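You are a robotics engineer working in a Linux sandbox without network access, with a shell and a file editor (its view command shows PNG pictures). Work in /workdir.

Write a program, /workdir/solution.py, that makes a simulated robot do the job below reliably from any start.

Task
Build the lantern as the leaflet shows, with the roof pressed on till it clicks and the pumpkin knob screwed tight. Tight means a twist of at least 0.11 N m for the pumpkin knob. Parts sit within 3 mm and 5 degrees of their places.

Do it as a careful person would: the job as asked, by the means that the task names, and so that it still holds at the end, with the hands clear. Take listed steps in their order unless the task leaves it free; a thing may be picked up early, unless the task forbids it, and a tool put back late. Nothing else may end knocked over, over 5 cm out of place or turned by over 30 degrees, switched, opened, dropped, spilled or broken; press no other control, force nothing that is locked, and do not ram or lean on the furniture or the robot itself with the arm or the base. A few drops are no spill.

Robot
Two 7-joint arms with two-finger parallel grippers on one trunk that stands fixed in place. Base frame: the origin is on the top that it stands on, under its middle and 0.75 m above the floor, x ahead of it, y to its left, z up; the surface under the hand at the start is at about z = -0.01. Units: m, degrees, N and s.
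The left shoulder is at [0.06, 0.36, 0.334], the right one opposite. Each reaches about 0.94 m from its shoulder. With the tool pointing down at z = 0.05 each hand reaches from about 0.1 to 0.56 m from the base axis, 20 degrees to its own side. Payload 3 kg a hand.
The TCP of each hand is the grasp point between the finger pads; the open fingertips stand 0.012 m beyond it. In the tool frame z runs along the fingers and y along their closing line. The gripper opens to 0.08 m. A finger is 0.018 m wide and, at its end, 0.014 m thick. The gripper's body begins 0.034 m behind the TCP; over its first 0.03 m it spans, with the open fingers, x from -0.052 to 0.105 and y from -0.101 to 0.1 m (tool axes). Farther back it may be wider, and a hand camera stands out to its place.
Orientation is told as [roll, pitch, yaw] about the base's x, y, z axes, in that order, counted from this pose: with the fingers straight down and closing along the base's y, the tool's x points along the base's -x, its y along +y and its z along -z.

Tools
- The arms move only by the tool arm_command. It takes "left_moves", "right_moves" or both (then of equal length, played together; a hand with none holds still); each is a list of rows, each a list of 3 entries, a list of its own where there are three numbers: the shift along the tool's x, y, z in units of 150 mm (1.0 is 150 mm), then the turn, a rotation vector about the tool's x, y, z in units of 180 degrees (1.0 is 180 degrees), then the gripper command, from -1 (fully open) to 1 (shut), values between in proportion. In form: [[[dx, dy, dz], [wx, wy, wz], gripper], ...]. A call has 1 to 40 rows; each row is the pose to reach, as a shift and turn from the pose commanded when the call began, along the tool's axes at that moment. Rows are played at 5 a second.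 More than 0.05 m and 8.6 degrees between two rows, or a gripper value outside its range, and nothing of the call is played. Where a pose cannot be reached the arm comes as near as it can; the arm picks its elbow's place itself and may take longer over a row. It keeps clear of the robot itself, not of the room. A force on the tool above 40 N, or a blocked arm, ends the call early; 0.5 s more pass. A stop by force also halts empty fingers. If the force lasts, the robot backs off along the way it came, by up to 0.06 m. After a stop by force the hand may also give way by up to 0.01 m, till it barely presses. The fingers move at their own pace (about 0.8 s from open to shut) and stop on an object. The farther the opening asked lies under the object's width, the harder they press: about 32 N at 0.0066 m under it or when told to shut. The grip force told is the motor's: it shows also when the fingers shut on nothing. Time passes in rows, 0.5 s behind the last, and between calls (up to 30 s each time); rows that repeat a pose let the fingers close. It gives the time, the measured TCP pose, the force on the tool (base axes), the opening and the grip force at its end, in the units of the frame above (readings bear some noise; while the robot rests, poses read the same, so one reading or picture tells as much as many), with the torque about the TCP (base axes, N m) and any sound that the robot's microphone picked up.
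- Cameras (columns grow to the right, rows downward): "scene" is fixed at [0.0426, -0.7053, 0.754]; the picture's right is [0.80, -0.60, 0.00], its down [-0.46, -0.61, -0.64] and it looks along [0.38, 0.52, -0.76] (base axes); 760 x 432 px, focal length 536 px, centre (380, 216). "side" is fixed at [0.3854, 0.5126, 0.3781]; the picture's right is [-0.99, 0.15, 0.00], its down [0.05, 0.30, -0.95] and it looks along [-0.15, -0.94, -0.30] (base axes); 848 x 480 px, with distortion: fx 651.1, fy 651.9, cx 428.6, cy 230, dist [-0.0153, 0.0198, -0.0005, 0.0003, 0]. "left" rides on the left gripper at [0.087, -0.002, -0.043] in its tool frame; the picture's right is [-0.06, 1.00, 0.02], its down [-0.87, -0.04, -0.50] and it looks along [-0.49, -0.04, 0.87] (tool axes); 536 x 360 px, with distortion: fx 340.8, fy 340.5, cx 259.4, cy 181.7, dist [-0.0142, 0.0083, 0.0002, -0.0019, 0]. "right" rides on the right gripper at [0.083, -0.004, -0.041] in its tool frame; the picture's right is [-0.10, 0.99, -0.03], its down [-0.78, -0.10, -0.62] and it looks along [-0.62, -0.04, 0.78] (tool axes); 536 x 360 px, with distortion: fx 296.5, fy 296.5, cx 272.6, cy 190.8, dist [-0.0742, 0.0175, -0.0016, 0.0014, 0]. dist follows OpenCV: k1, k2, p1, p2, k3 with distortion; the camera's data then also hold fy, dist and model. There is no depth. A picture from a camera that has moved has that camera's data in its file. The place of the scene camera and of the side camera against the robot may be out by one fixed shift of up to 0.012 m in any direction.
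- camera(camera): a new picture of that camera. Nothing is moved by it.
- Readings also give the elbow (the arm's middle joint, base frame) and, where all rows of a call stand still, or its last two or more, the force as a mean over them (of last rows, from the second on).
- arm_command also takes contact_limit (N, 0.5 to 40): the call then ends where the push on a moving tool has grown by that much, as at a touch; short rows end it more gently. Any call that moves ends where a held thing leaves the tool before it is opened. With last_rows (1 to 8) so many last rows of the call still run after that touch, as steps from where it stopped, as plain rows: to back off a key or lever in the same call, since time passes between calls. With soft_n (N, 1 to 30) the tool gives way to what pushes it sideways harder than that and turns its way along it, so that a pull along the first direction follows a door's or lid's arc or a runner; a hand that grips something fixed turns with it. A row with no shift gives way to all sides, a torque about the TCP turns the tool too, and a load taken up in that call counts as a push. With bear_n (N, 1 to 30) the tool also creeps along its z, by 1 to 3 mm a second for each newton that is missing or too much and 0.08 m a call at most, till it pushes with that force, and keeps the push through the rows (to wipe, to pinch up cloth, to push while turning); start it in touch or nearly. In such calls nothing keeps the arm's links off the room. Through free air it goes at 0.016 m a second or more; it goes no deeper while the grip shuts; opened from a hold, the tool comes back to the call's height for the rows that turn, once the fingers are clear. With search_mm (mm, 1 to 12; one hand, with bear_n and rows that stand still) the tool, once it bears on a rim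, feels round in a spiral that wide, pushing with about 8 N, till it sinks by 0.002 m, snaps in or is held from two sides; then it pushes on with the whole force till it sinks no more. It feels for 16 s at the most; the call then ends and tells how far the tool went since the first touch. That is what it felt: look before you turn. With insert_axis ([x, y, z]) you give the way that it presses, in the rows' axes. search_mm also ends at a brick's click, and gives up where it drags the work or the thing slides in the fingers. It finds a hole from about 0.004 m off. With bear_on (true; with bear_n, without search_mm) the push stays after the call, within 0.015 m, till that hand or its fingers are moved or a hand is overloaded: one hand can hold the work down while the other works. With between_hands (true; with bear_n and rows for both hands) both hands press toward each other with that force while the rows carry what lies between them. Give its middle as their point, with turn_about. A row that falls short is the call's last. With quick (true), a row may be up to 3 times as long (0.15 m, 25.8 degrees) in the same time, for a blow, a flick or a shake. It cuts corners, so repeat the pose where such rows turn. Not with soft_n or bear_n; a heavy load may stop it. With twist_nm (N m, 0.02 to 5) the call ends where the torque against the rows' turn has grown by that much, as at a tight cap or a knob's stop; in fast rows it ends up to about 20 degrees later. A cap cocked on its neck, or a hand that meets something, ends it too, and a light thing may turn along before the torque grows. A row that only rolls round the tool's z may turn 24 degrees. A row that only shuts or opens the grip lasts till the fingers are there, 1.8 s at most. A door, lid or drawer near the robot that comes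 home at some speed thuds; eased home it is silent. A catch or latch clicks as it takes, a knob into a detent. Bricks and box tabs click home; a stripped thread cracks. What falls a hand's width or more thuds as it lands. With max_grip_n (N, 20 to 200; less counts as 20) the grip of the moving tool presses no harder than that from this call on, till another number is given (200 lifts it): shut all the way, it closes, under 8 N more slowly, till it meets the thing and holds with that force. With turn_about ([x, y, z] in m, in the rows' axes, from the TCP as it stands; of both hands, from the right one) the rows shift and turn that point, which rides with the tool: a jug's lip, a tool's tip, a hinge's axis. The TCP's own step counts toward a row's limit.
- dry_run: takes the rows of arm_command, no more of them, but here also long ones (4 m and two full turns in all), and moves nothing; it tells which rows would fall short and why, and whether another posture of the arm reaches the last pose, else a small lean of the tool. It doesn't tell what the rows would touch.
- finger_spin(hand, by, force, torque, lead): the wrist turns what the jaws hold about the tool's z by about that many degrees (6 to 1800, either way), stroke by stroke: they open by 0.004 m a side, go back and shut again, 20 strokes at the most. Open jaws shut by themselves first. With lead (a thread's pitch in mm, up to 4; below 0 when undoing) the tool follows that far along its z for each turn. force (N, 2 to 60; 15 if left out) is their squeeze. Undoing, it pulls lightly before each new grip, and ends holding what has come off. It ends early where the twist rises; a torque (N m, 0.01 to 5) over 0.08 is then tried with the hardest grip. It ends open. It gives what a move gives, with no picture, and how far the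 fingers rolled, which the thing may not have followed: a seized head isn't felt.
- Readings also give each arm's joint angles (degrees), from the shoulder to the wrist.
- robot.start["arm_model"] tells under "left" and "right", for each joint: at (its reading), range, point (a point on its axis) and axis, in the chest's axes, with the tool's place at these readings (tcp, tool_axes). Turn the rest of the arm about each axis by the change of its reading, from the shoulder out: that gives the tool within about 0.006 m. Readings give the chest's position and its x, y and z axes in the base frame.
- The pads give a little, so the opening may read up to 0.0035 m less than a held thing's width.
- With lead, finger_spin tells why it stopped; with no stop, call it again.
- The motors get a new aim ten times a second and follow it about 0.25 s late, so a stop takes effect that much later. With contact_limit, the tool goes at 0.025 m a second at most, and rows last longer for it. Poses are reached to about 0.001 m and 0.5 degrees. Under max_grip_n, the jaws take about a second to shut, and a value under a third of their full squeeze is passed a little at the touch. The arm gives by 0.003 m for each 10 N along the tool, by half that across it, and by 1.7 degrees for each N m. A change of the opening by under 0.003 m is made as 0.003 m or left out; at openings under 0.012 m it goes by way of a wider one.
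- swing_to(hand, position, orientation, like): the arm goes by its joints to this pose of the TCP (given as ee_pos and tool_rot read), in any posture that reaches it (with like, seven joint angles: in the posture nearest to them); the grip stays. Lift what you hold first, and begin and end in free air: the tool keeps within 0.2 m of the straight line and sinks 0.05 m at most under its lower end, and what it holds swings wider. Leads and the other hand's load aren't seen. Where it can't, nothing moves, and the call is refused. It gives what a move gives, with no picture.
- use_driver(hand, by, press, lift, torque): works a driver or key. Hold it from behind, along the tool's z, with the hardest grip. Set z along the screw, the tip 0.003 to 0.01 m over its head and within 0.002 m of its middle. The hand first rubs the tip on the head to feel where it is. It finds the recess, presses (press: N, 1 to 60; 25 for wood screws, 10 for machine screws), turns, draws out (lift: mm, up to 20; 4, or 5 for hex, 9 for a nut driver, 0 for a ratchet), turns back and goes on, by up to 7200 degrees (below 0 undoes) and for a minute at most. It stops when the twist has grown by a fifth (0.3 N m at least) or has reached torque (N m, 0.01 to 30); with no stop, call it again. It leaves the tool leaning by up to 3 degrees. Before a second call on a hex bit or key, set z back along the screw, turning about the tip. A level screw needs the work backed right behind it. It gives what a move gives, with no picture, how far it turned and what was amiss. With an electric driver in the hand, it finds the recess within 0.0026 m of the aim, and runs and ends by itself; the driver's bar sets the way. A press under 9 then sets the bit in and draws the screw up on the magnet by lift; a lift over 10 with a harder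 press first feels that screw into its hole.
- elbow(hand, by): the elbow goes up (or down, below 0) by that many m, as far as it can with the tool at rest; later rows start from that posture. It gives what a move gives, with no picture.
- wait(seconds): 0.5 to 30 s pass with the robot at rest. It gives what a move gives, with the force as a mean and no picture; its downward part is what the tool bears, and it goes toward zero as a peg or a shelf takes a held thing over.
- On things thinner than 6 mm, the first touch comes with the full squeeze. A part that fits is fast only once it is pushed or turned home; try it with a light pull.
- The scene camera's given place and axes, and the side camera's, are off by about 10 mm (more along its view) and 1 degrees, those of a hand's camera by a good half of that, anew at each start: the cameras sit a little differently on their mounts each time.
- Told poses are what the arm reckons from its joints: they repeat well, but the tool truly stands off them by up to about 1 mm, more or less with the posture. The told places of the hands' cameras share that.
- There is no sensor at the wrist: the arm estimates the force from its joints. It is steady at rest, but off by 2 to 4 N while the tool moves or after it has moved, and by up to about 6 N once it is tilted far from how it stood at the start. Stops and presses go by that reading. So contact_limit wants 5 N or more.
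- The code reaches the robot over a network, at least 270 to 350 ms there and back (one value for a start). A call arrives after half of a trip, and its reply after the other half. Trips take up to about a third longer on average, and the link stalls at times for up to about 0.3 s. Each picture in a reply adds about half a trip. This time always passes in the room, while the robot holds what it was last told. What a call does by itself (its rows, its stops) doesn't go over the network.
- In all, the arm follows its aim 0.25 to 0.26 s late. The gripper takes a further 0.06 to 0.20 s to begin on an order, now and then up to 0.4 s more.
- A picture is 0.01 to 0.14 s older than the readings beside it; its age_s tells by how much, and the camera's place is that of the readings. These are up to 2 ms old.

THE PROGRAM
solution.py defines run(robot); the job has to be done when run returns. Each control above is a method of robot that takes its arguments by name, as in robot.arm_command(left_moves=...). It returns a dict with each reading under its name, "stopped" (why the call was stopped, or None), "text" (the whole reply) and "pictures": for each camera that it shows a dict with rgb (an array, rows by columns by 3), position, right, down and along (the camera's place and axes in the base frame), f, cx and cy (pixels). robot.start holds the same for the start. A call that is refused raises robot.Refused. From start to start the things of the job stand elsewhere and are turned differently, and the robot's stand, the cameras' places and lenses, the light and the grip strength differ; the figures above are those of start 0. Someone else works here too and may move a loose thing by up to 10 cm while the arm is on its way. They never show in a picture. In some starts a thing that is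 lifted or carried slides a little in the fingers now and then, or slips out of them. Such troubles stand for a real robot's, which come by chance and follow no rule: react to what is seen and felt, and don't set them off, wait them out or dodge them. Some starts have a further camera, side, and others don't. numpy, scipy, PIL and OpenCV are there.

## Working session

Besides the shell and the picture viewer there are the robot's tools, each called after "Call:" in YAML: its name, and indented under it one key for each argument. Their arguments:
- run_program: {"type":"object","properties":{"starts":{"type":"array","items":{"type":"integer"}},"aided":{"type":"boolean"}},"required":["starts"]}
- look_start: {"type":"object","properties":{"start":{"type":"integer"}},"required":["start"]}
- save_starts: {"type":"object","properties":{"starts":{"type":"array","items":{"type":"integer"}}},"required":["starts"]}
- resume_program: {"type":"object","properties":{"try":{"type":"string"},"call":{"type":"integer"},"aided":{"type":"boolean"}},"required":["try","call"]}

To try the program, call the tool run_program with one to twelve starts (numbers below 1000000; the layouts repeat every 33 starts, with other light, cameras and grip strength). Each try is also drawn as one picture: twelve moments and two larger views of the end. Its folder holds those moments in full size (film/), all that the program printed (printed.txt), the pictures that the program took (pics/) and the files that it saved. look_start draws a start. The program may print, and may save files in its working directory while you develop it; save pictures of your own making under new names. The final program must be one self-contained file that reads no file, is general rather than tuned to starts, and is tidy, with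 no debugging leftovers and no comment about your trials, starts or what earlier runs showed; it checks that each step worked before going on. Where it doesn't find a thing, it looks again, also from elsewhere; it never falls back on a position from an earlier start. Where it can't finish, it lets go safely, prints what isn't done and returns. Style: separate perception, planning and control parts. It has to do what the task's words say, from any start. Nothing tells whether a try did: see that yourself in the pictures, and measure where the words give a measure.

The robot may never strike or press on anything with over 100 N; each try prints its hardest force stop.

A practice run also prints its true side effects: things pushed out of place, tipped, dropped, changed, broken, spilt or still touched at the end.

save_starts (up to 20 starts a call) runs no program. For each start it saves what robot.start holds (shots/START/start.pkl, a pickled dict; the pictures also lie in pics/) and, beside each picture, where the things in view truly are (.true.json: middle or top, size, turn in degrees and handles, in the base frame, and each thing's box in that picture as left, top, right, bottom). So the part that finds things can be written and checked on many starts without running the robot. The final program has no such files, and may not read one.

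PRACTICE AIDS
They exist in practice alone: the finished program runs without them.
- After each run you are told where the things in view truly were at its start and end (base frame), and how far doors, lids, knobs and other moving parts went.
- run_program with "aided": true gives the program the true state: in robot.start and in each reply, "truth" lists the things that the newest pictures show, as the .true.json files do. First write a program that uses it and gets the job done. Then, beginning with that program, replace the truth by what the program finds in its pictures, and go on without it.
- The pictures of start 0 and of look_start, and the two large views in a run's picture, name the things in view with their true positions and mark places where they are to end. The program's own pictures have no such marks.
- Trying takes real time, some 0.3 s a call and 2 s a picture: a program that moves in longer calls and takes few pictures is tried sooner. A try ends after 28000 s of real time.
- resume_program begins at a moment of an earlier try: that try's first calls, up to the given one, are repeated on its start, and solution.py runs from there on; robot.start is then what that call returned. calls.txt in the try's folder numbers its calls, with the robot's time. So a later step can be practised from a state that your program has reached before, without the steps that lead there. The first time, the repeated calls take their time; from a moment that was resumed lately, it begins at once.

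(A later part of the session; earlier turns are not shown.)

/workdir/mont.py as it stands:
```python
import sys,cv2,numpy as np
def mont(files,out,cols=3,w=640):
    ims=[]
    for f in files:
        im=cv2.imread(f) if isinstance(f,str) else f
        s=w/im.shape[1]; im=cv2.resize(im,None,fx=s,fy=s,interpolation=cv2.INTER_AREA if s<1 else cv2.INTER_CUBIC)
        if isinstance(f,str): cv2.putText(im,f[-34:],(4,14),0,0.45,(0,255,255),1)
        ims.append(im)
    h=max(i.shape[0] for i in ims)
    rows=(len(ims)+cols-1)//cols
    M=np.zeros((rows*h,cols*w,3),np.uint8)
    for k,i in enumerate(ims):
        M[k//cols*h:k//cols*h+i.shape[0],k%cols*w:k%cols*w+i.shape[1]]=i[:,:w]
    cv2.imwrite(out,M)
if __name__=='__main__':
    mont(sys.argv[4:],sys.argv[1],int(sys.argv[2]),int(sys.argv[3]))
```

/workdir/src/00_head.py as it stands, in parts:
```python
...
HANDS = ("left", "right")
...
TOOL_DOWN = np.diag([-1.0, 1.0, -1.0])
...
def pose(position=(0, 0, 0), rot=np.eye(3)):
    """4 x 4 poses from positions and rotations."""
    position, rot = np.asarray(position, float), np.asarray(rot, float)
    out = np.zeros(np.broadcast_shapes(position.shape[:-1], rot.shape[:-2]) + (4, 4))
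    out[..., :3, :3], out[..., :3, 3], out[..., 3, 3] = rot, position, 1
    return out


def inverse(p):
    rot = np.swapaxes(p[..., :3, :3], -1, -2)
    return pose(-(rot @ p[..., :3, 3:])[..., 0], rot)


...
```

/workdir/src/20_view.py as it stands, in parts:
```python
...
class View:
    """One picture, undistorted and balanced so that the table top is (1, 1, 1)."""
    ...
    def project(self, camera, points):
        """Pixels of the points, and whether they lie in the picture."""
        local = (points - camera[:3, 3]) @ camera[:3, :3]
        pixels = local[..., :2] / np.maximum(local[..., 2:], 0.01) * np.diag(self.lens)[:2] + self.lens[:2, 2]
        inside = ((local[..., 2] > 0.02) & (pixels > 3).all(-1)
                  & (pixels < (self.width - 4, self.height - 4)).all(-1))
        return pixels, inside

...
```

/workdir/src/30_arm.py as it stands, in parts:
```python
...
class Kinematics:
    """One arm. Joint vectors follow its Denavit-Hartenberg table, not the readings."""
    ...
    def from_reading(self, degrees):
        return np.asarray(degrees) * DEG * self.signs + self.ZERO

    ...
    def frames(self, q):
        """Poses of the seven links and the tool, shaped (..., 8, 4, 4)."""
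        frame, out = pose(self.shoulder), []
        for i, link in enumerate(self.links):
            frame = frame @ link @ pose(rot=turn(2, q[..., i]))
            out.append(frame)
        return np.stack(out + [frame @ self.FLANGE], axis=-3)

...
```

View /workdir/v/a.png

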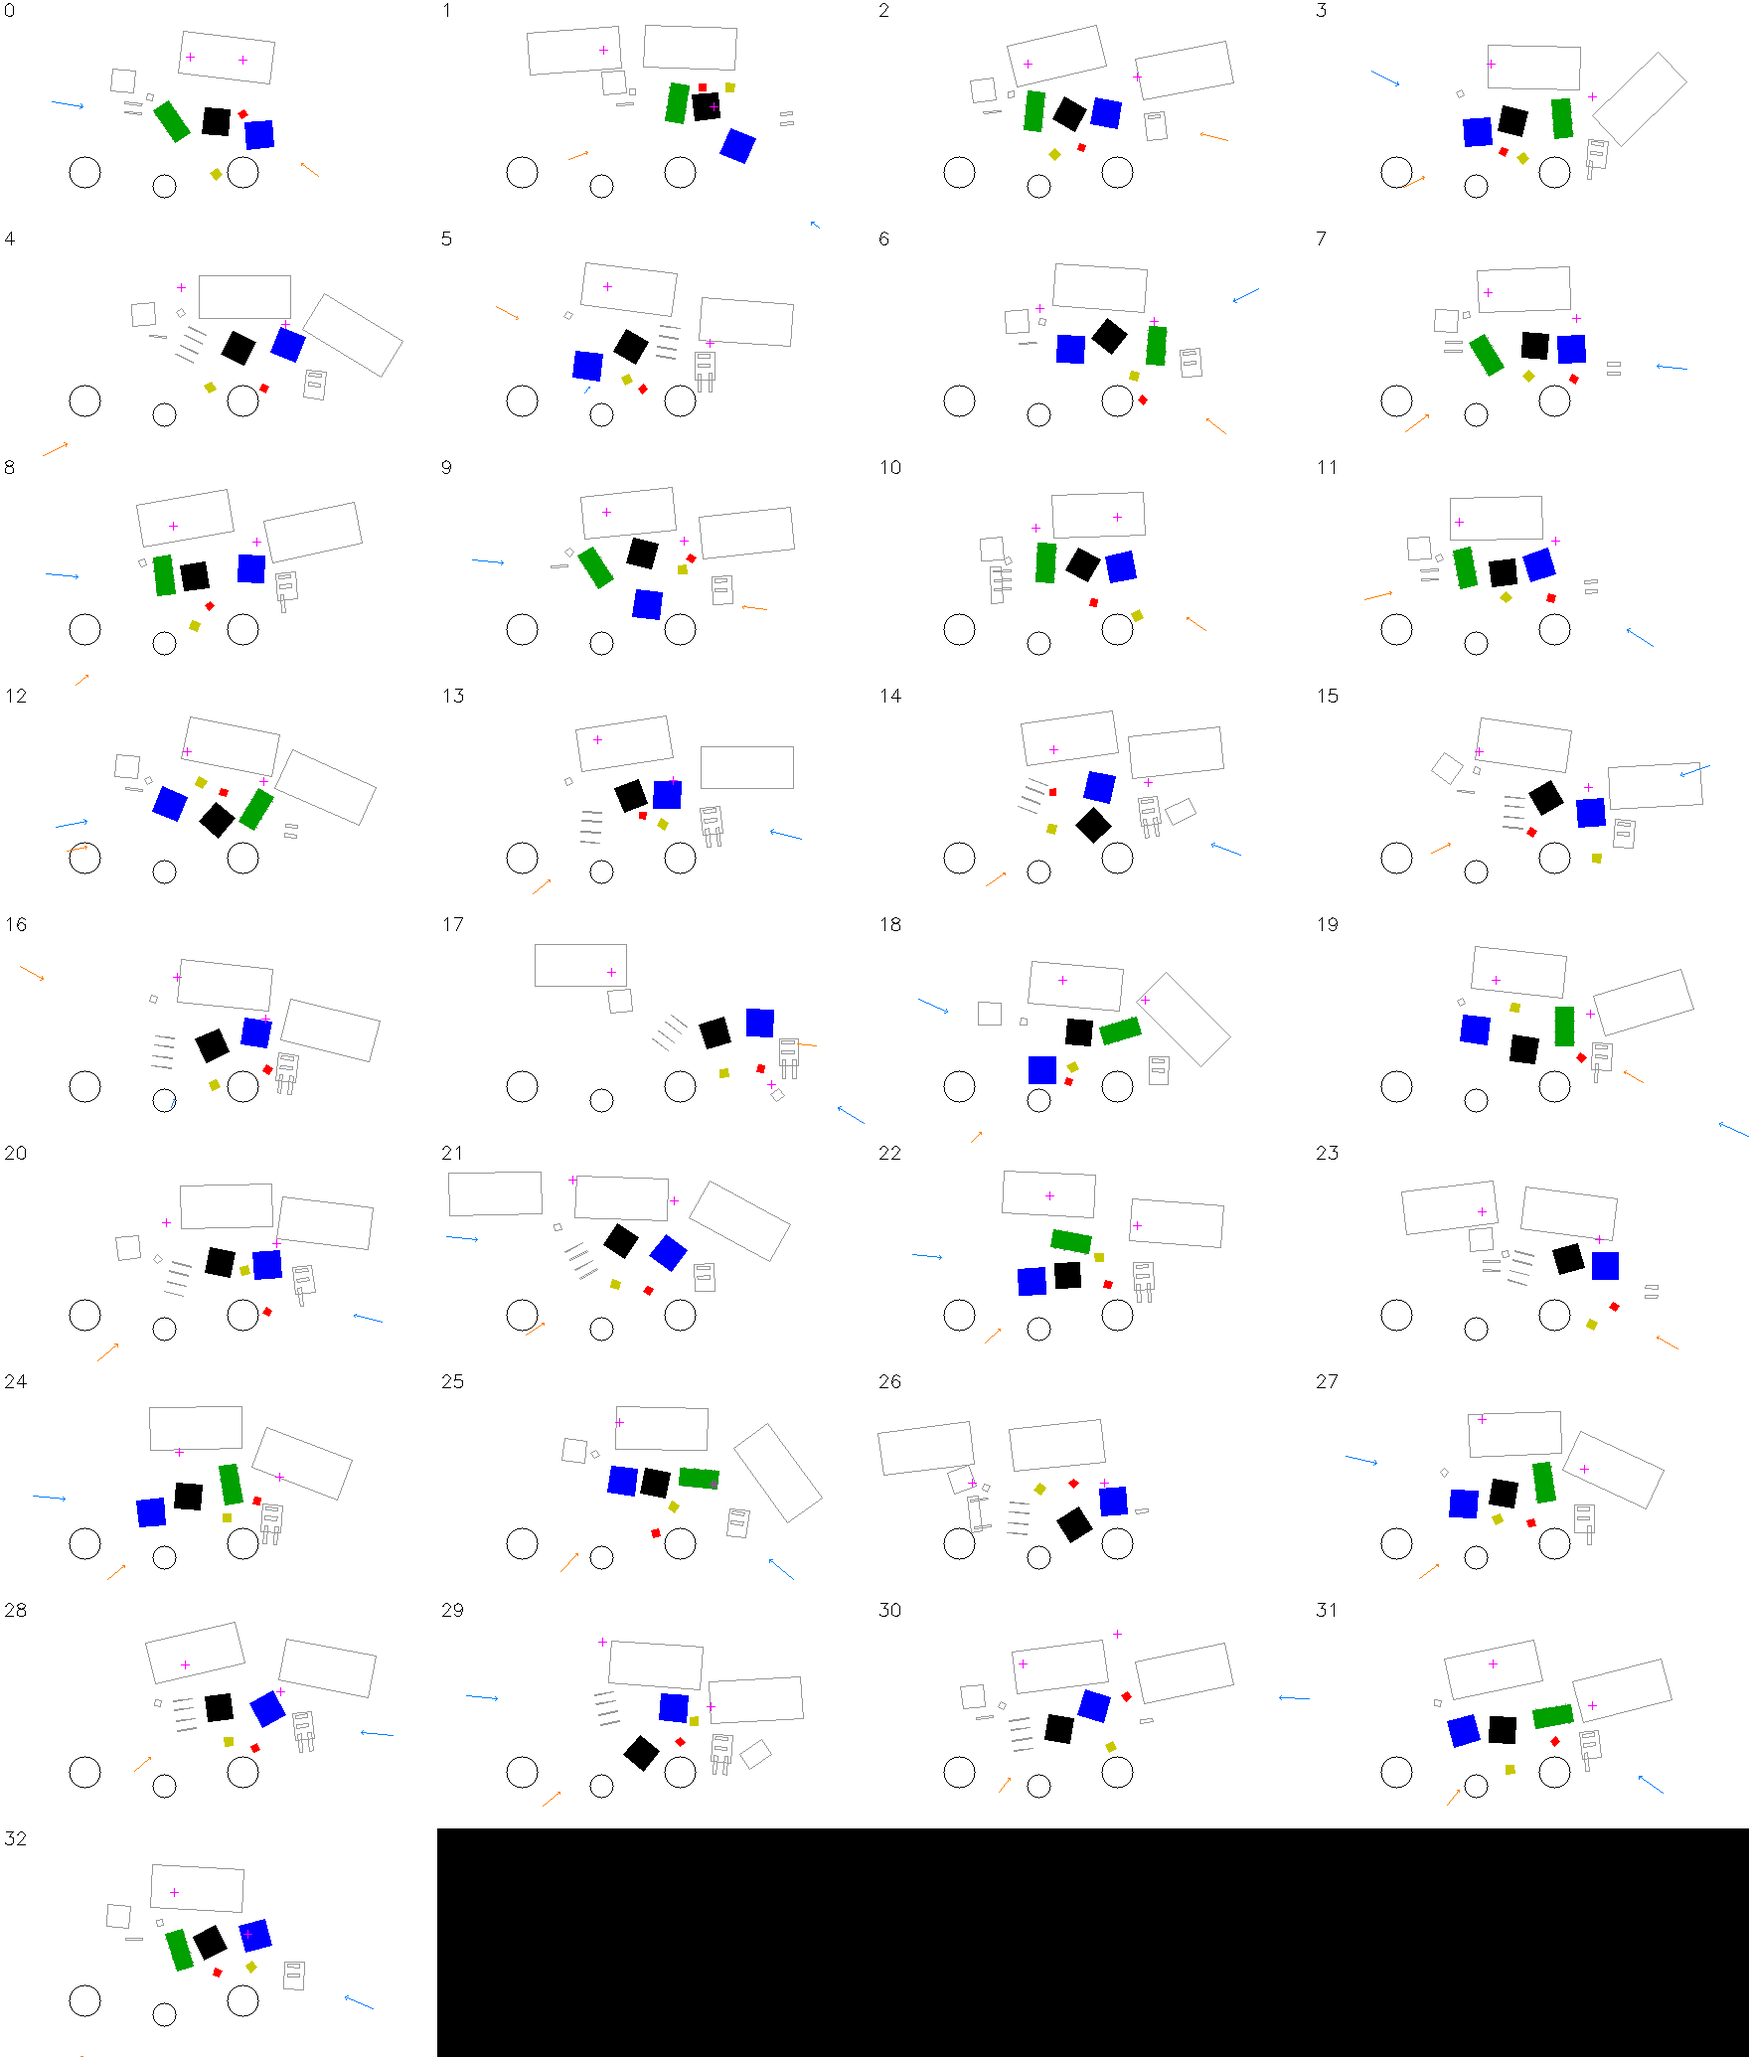

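```bash
cd /workdir && cat > src/15_robot.py <<'E'
def beads(start, end, radius, count):
    """A row of balls (x, y, z, radius)."""
    return np.column_stack([np.linspace(start, end, count), np.full(count, radius)])


def carried(poses, balls):
    """The balls as they lie under each of the poses."""
    centres = balls[:, :3] @ np.swapaxes(poses[..., :3, :3], -1, -2) + poses[..., None, :3, 3]
    return np.concatenate([centres, np.broadcast_to(balls[:, 3:], centres.shape[:-1] + (1,))], -1)


LINK_BALLS = [np.vstack(rows) for rows in (
    [beads((0, -0.075, 0), (0, -0.02, 0), 0.06, 2)],
    [beads((0, 0, 0.02), (0, 0, 0.075), 0.06, 2), beads((0, -0.07, 0.03), (0, -0.18, 0), 0.062, 3)],
    [beads((0, 0, -0.1), (0.04, 0.03, -0.04), 0.06, 2), beads((0.082, 0.02, 0), (0.082, 0.06, 0), 0.056, 2)],
    [beads((0, 0, 0.02), (0, 0, 0.06), 0.056, 2), beads((-0.05, 0.04, 0.025), (-0.082, 0.1, 0), 0.06, 2)],
    [beads((0, 0, -0.22), (0, 0.035, -0.18), 0.056, 2), beads((0, 0.075, -0.14), (0, 0.09, -0.05), 0.04, 3),
     beads((0, 0.04, 0), (0, 0.08, 0), 0.053, 2)],
    [beads((0, 0, 0.008), (0.045, 0, 0), 0.053, 2), beads((0.088, 0.035, 0), (0.088, -0.015, 0), 0.05, 2)],
)]
FOOT_BALLS = np.vstack([beads((0, 0, -0.27), (0, 0, -0.06), 0.068, 6), beads((-0.09, 0, -0.29), (-0.01, 0, -0.3), 0.08, 2)])
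MAST_BALLS = np.vstack([beads((0, 0, 0.02), (0, 0, 0.08), 0.07, 2), beads((0, 0, 0.1), (-0.2, 0, 0.9), 0.04, 20)])
HAND_BALLS = np.vstack([
    beads((-0.008, -0.09, -0.046), (-0.008, 0.09, -0.046), 0.013, 13),
    beads((0.008, -0.09, -0.046), (0.008, 0.09, -0.046), 0.013, 13),
    beads((0, -0.075, -0.078), (0, 0.075, -0.078), 0.031, 7),
    beads((0, 0, -0.105), (0, 0, -0.14), 0.047, 2),
    beads((0, -0.06, -0.125), (0, 0.06, -0.125), 0.03, 2),
    beads((-0.036, 0, -0.06), (-0.036, 0, -0.085), 0.02, 2)])


def finger_balls(opening):
    tip, root = opening / 2 + 0.007, opening / 2 + 0.013
    return np.vstack([rows for side in (-1, 1) for rows in (
        beads((0, side * tip, 0.003), (0, side * tip, -0.007), 0.0095, 2),
        beads((0, side * root, -0.018), (0, side * root, -0.03), 0.014, 2))])


E
cat > t6.py <<'E'
import pickle,sys
for f in ('00_head','10_shapes','12_parts','15_robot','20_view','30_arm'): exec(open(f'src/{f}.py').read())
from mont import mont
ims=[]
for a in sys.argv[1:]:
    n,c=a.split(':'); S=pickle.load(open(f'shots/{n}/start.pkl','rb')); v=View(S['pictures'][c],c)
    B=[MAST_BALLS]
    for h in HANDS:
        K=Kinematics(h,S); F=K.frames(K.from_reading(S[h+'_joint angles']))
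        B+=[carried(F[i],b) for i,b in enumerate(LINK_BALLS)]+[carried(F[7],np.vstack([HAND_BALLS,finger_balls(.08)])),carried(pose(K.shoulder),FOOT_BALLS)]
    im=cv2.resize(v.raw[...,::-1],None,fx=2,fy=2)
    for b in np.vstack(B):
        uv,ok=v.project(v.told,b[:3]); d=(b[:3]-v.told[:3,3])@v.told[:3,2]
        if ok: cv2.circle(im,tuple((uv*2).astype(int)),int(2*b[3]/d*v.lens[0,0]),(0,0,255),1,cv2.LINE_AA)
    ims.append(im)
mont(ims,'v/a.jpg',2,950)
E
python3 t6.py 26:scene 26:side 2:side 30:side 21:side 4:side
```

```text
(no output)
```

View /workdir/v/a.jpg

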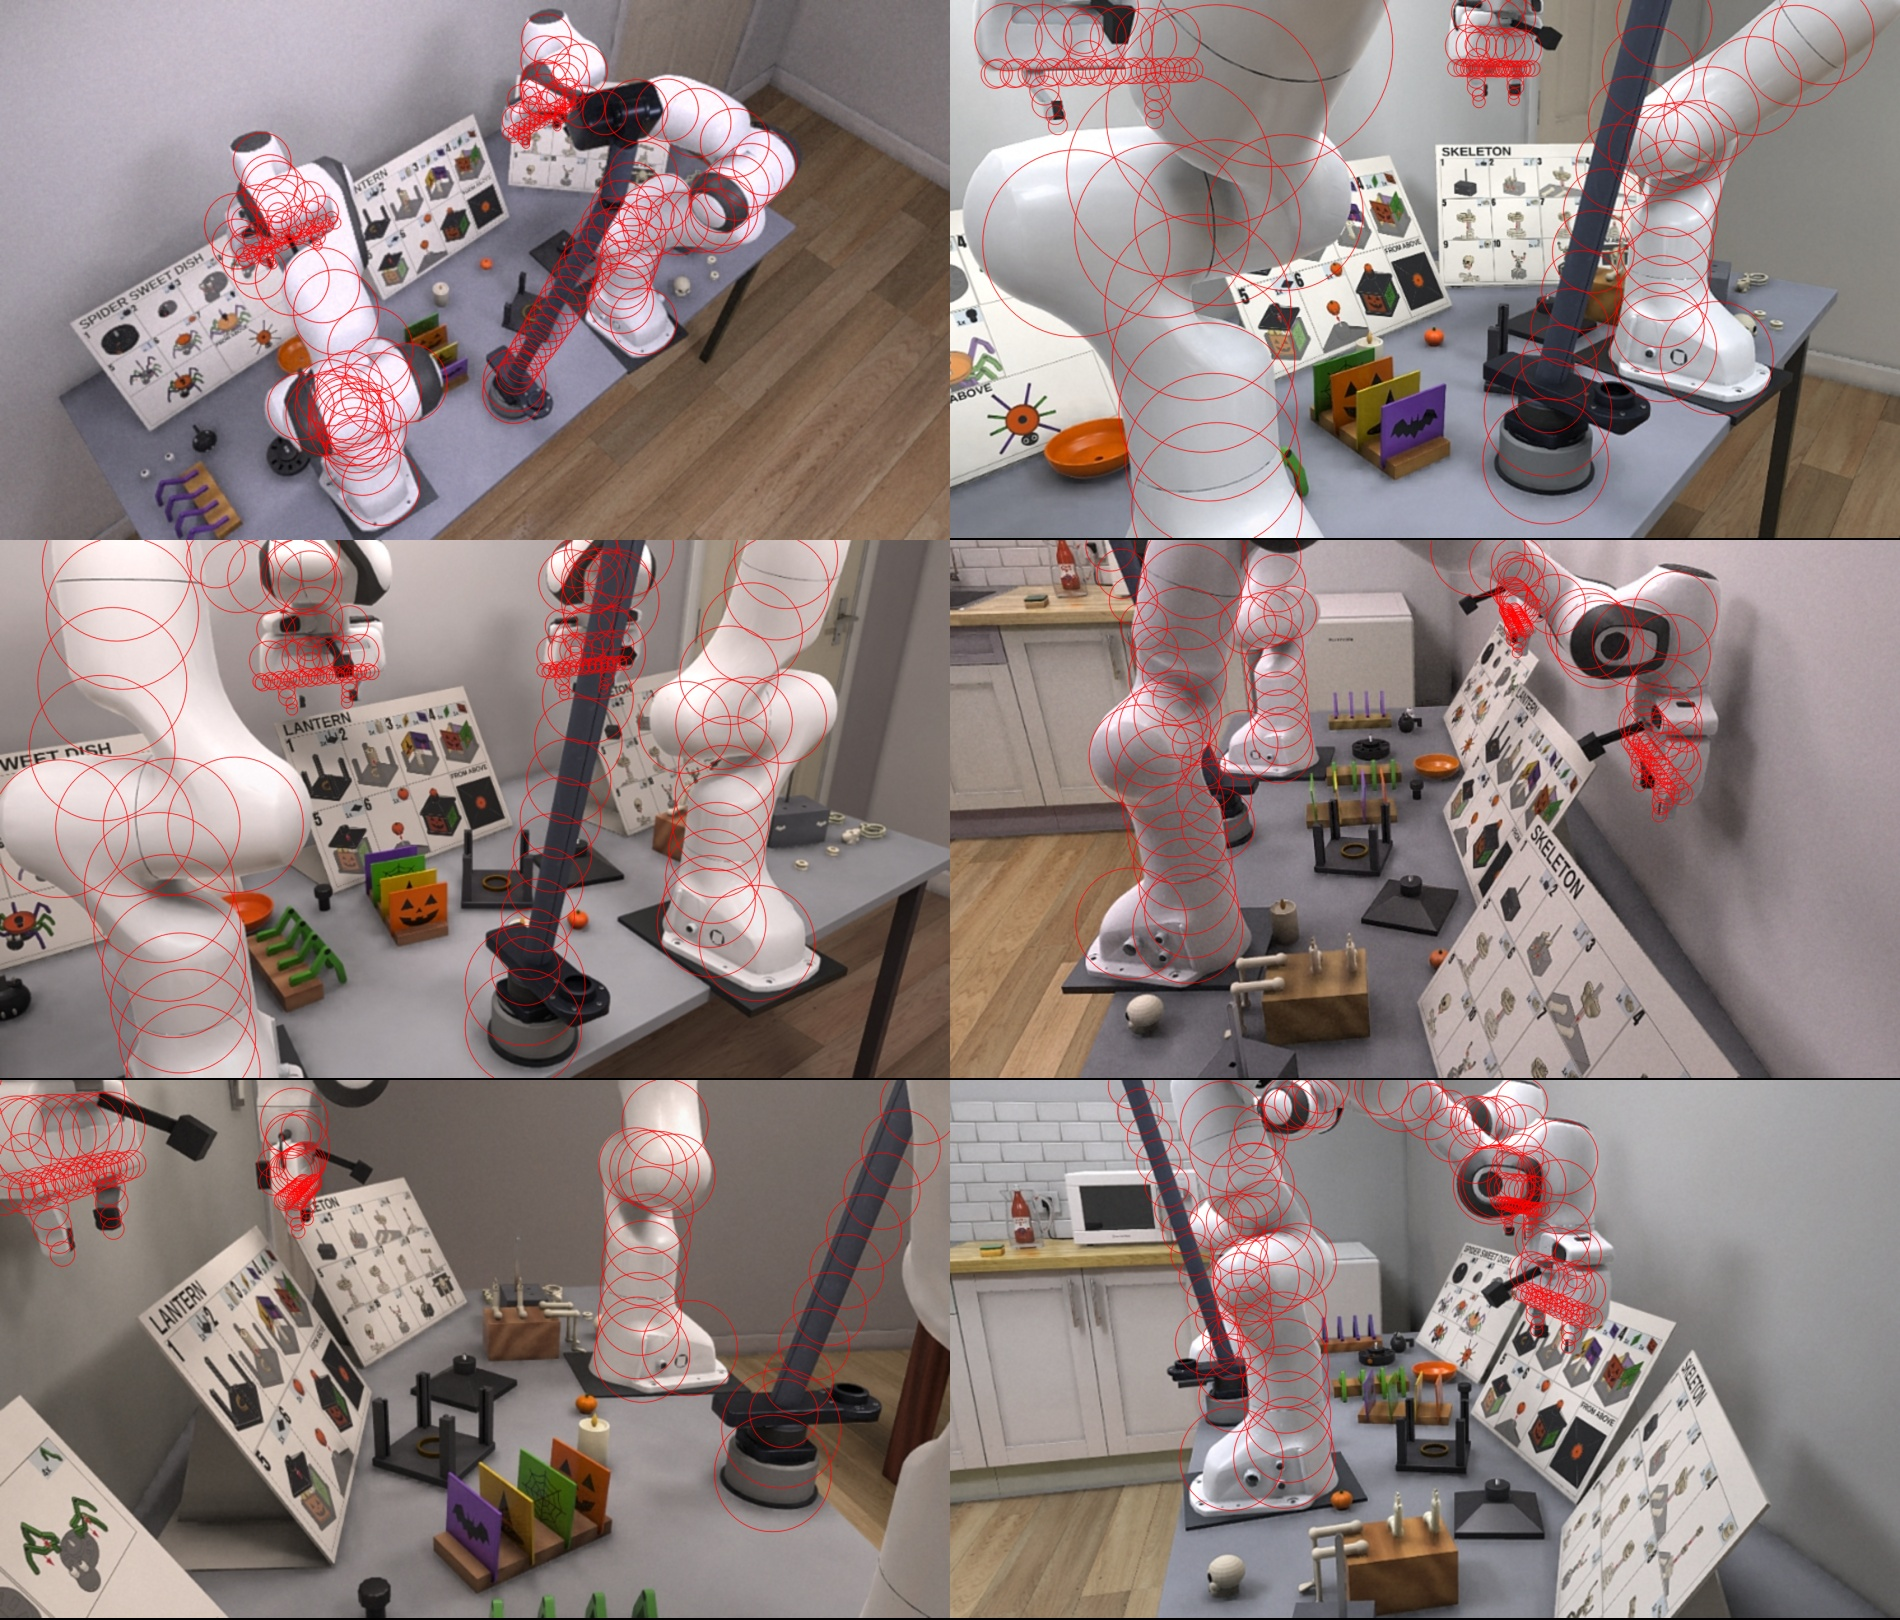

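```bash
cd /workdir && cat > t7.py <<'E'
import pickle,sys
for f in ('00_head','10_shapes','12_parts','15_robot','20_view','30_arm'): exec(open(f'src/{f}.py').read())
from mont import mont
ims=[]
L=pickle.load(open('runs/005_start2/log.pkl','rb'))
def tp(r,h): return pose(r[h+'_ee_pos'],Rotation.from_euler('xyz',r[h+'_tool_rot'],degrees=True).as_matrix()@TOOL_DOWN)
M=inverse(tp(L[0][3],'left'))@View(L[0][2],'left').told; print(M.round(4)); print(L[0][2].keys(),L[0][2]['position'],L[0][2]['right'])
for l in L:
    if l[0]!='hand': continue
    v=View(l[2],'right'); T=tp(l[3],'left')
    im=cv2.resize(v.raw[...,::-1],None,fx=2,fy=2)
    for b in carried(T,np.vstack([HAND_BALLS,finger_balls(.08),beads(M[:3,3]-.012*M[:3,2],M[:3,3],.02,1)])):
        uv,ok=v.project(v.told,b[:3]); d=(b[:3]-v.told[:3,3])@v.told[:3,2]
        if ok: cv2.circle(im,tuple((uv*2).astype(int)),int(2*b[3]/d*v.lens[0,0]),(0,0,255),1,cv2.LINE_AA)
    ims.append(im)
mont(ims,'v/a.jpg',2,900)
E
python3 t7.py
```

```text
[[-9.300e-03 -8.027e-01 -5.963e-01  8.540e-02]
 [ 9.980e-01  2.950e-02 -5.530e-02  8.000e-04]
 [ 6.200e-02 -5.956e-01  8.009e-01 -4.190e-02]
 [ 0.000e+00  0.000e+00  0.000e+00  1.000e+00]]
dict_keys(['position', 'right', 'down', 'along', 'f', 'cx', 'cy', 'fy', 'dist', 'model', 'age_s', 'rgb']) [ 0.2425 -0.1423  0.2919] [ 0.0093  0.998  -0.062 ]
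```

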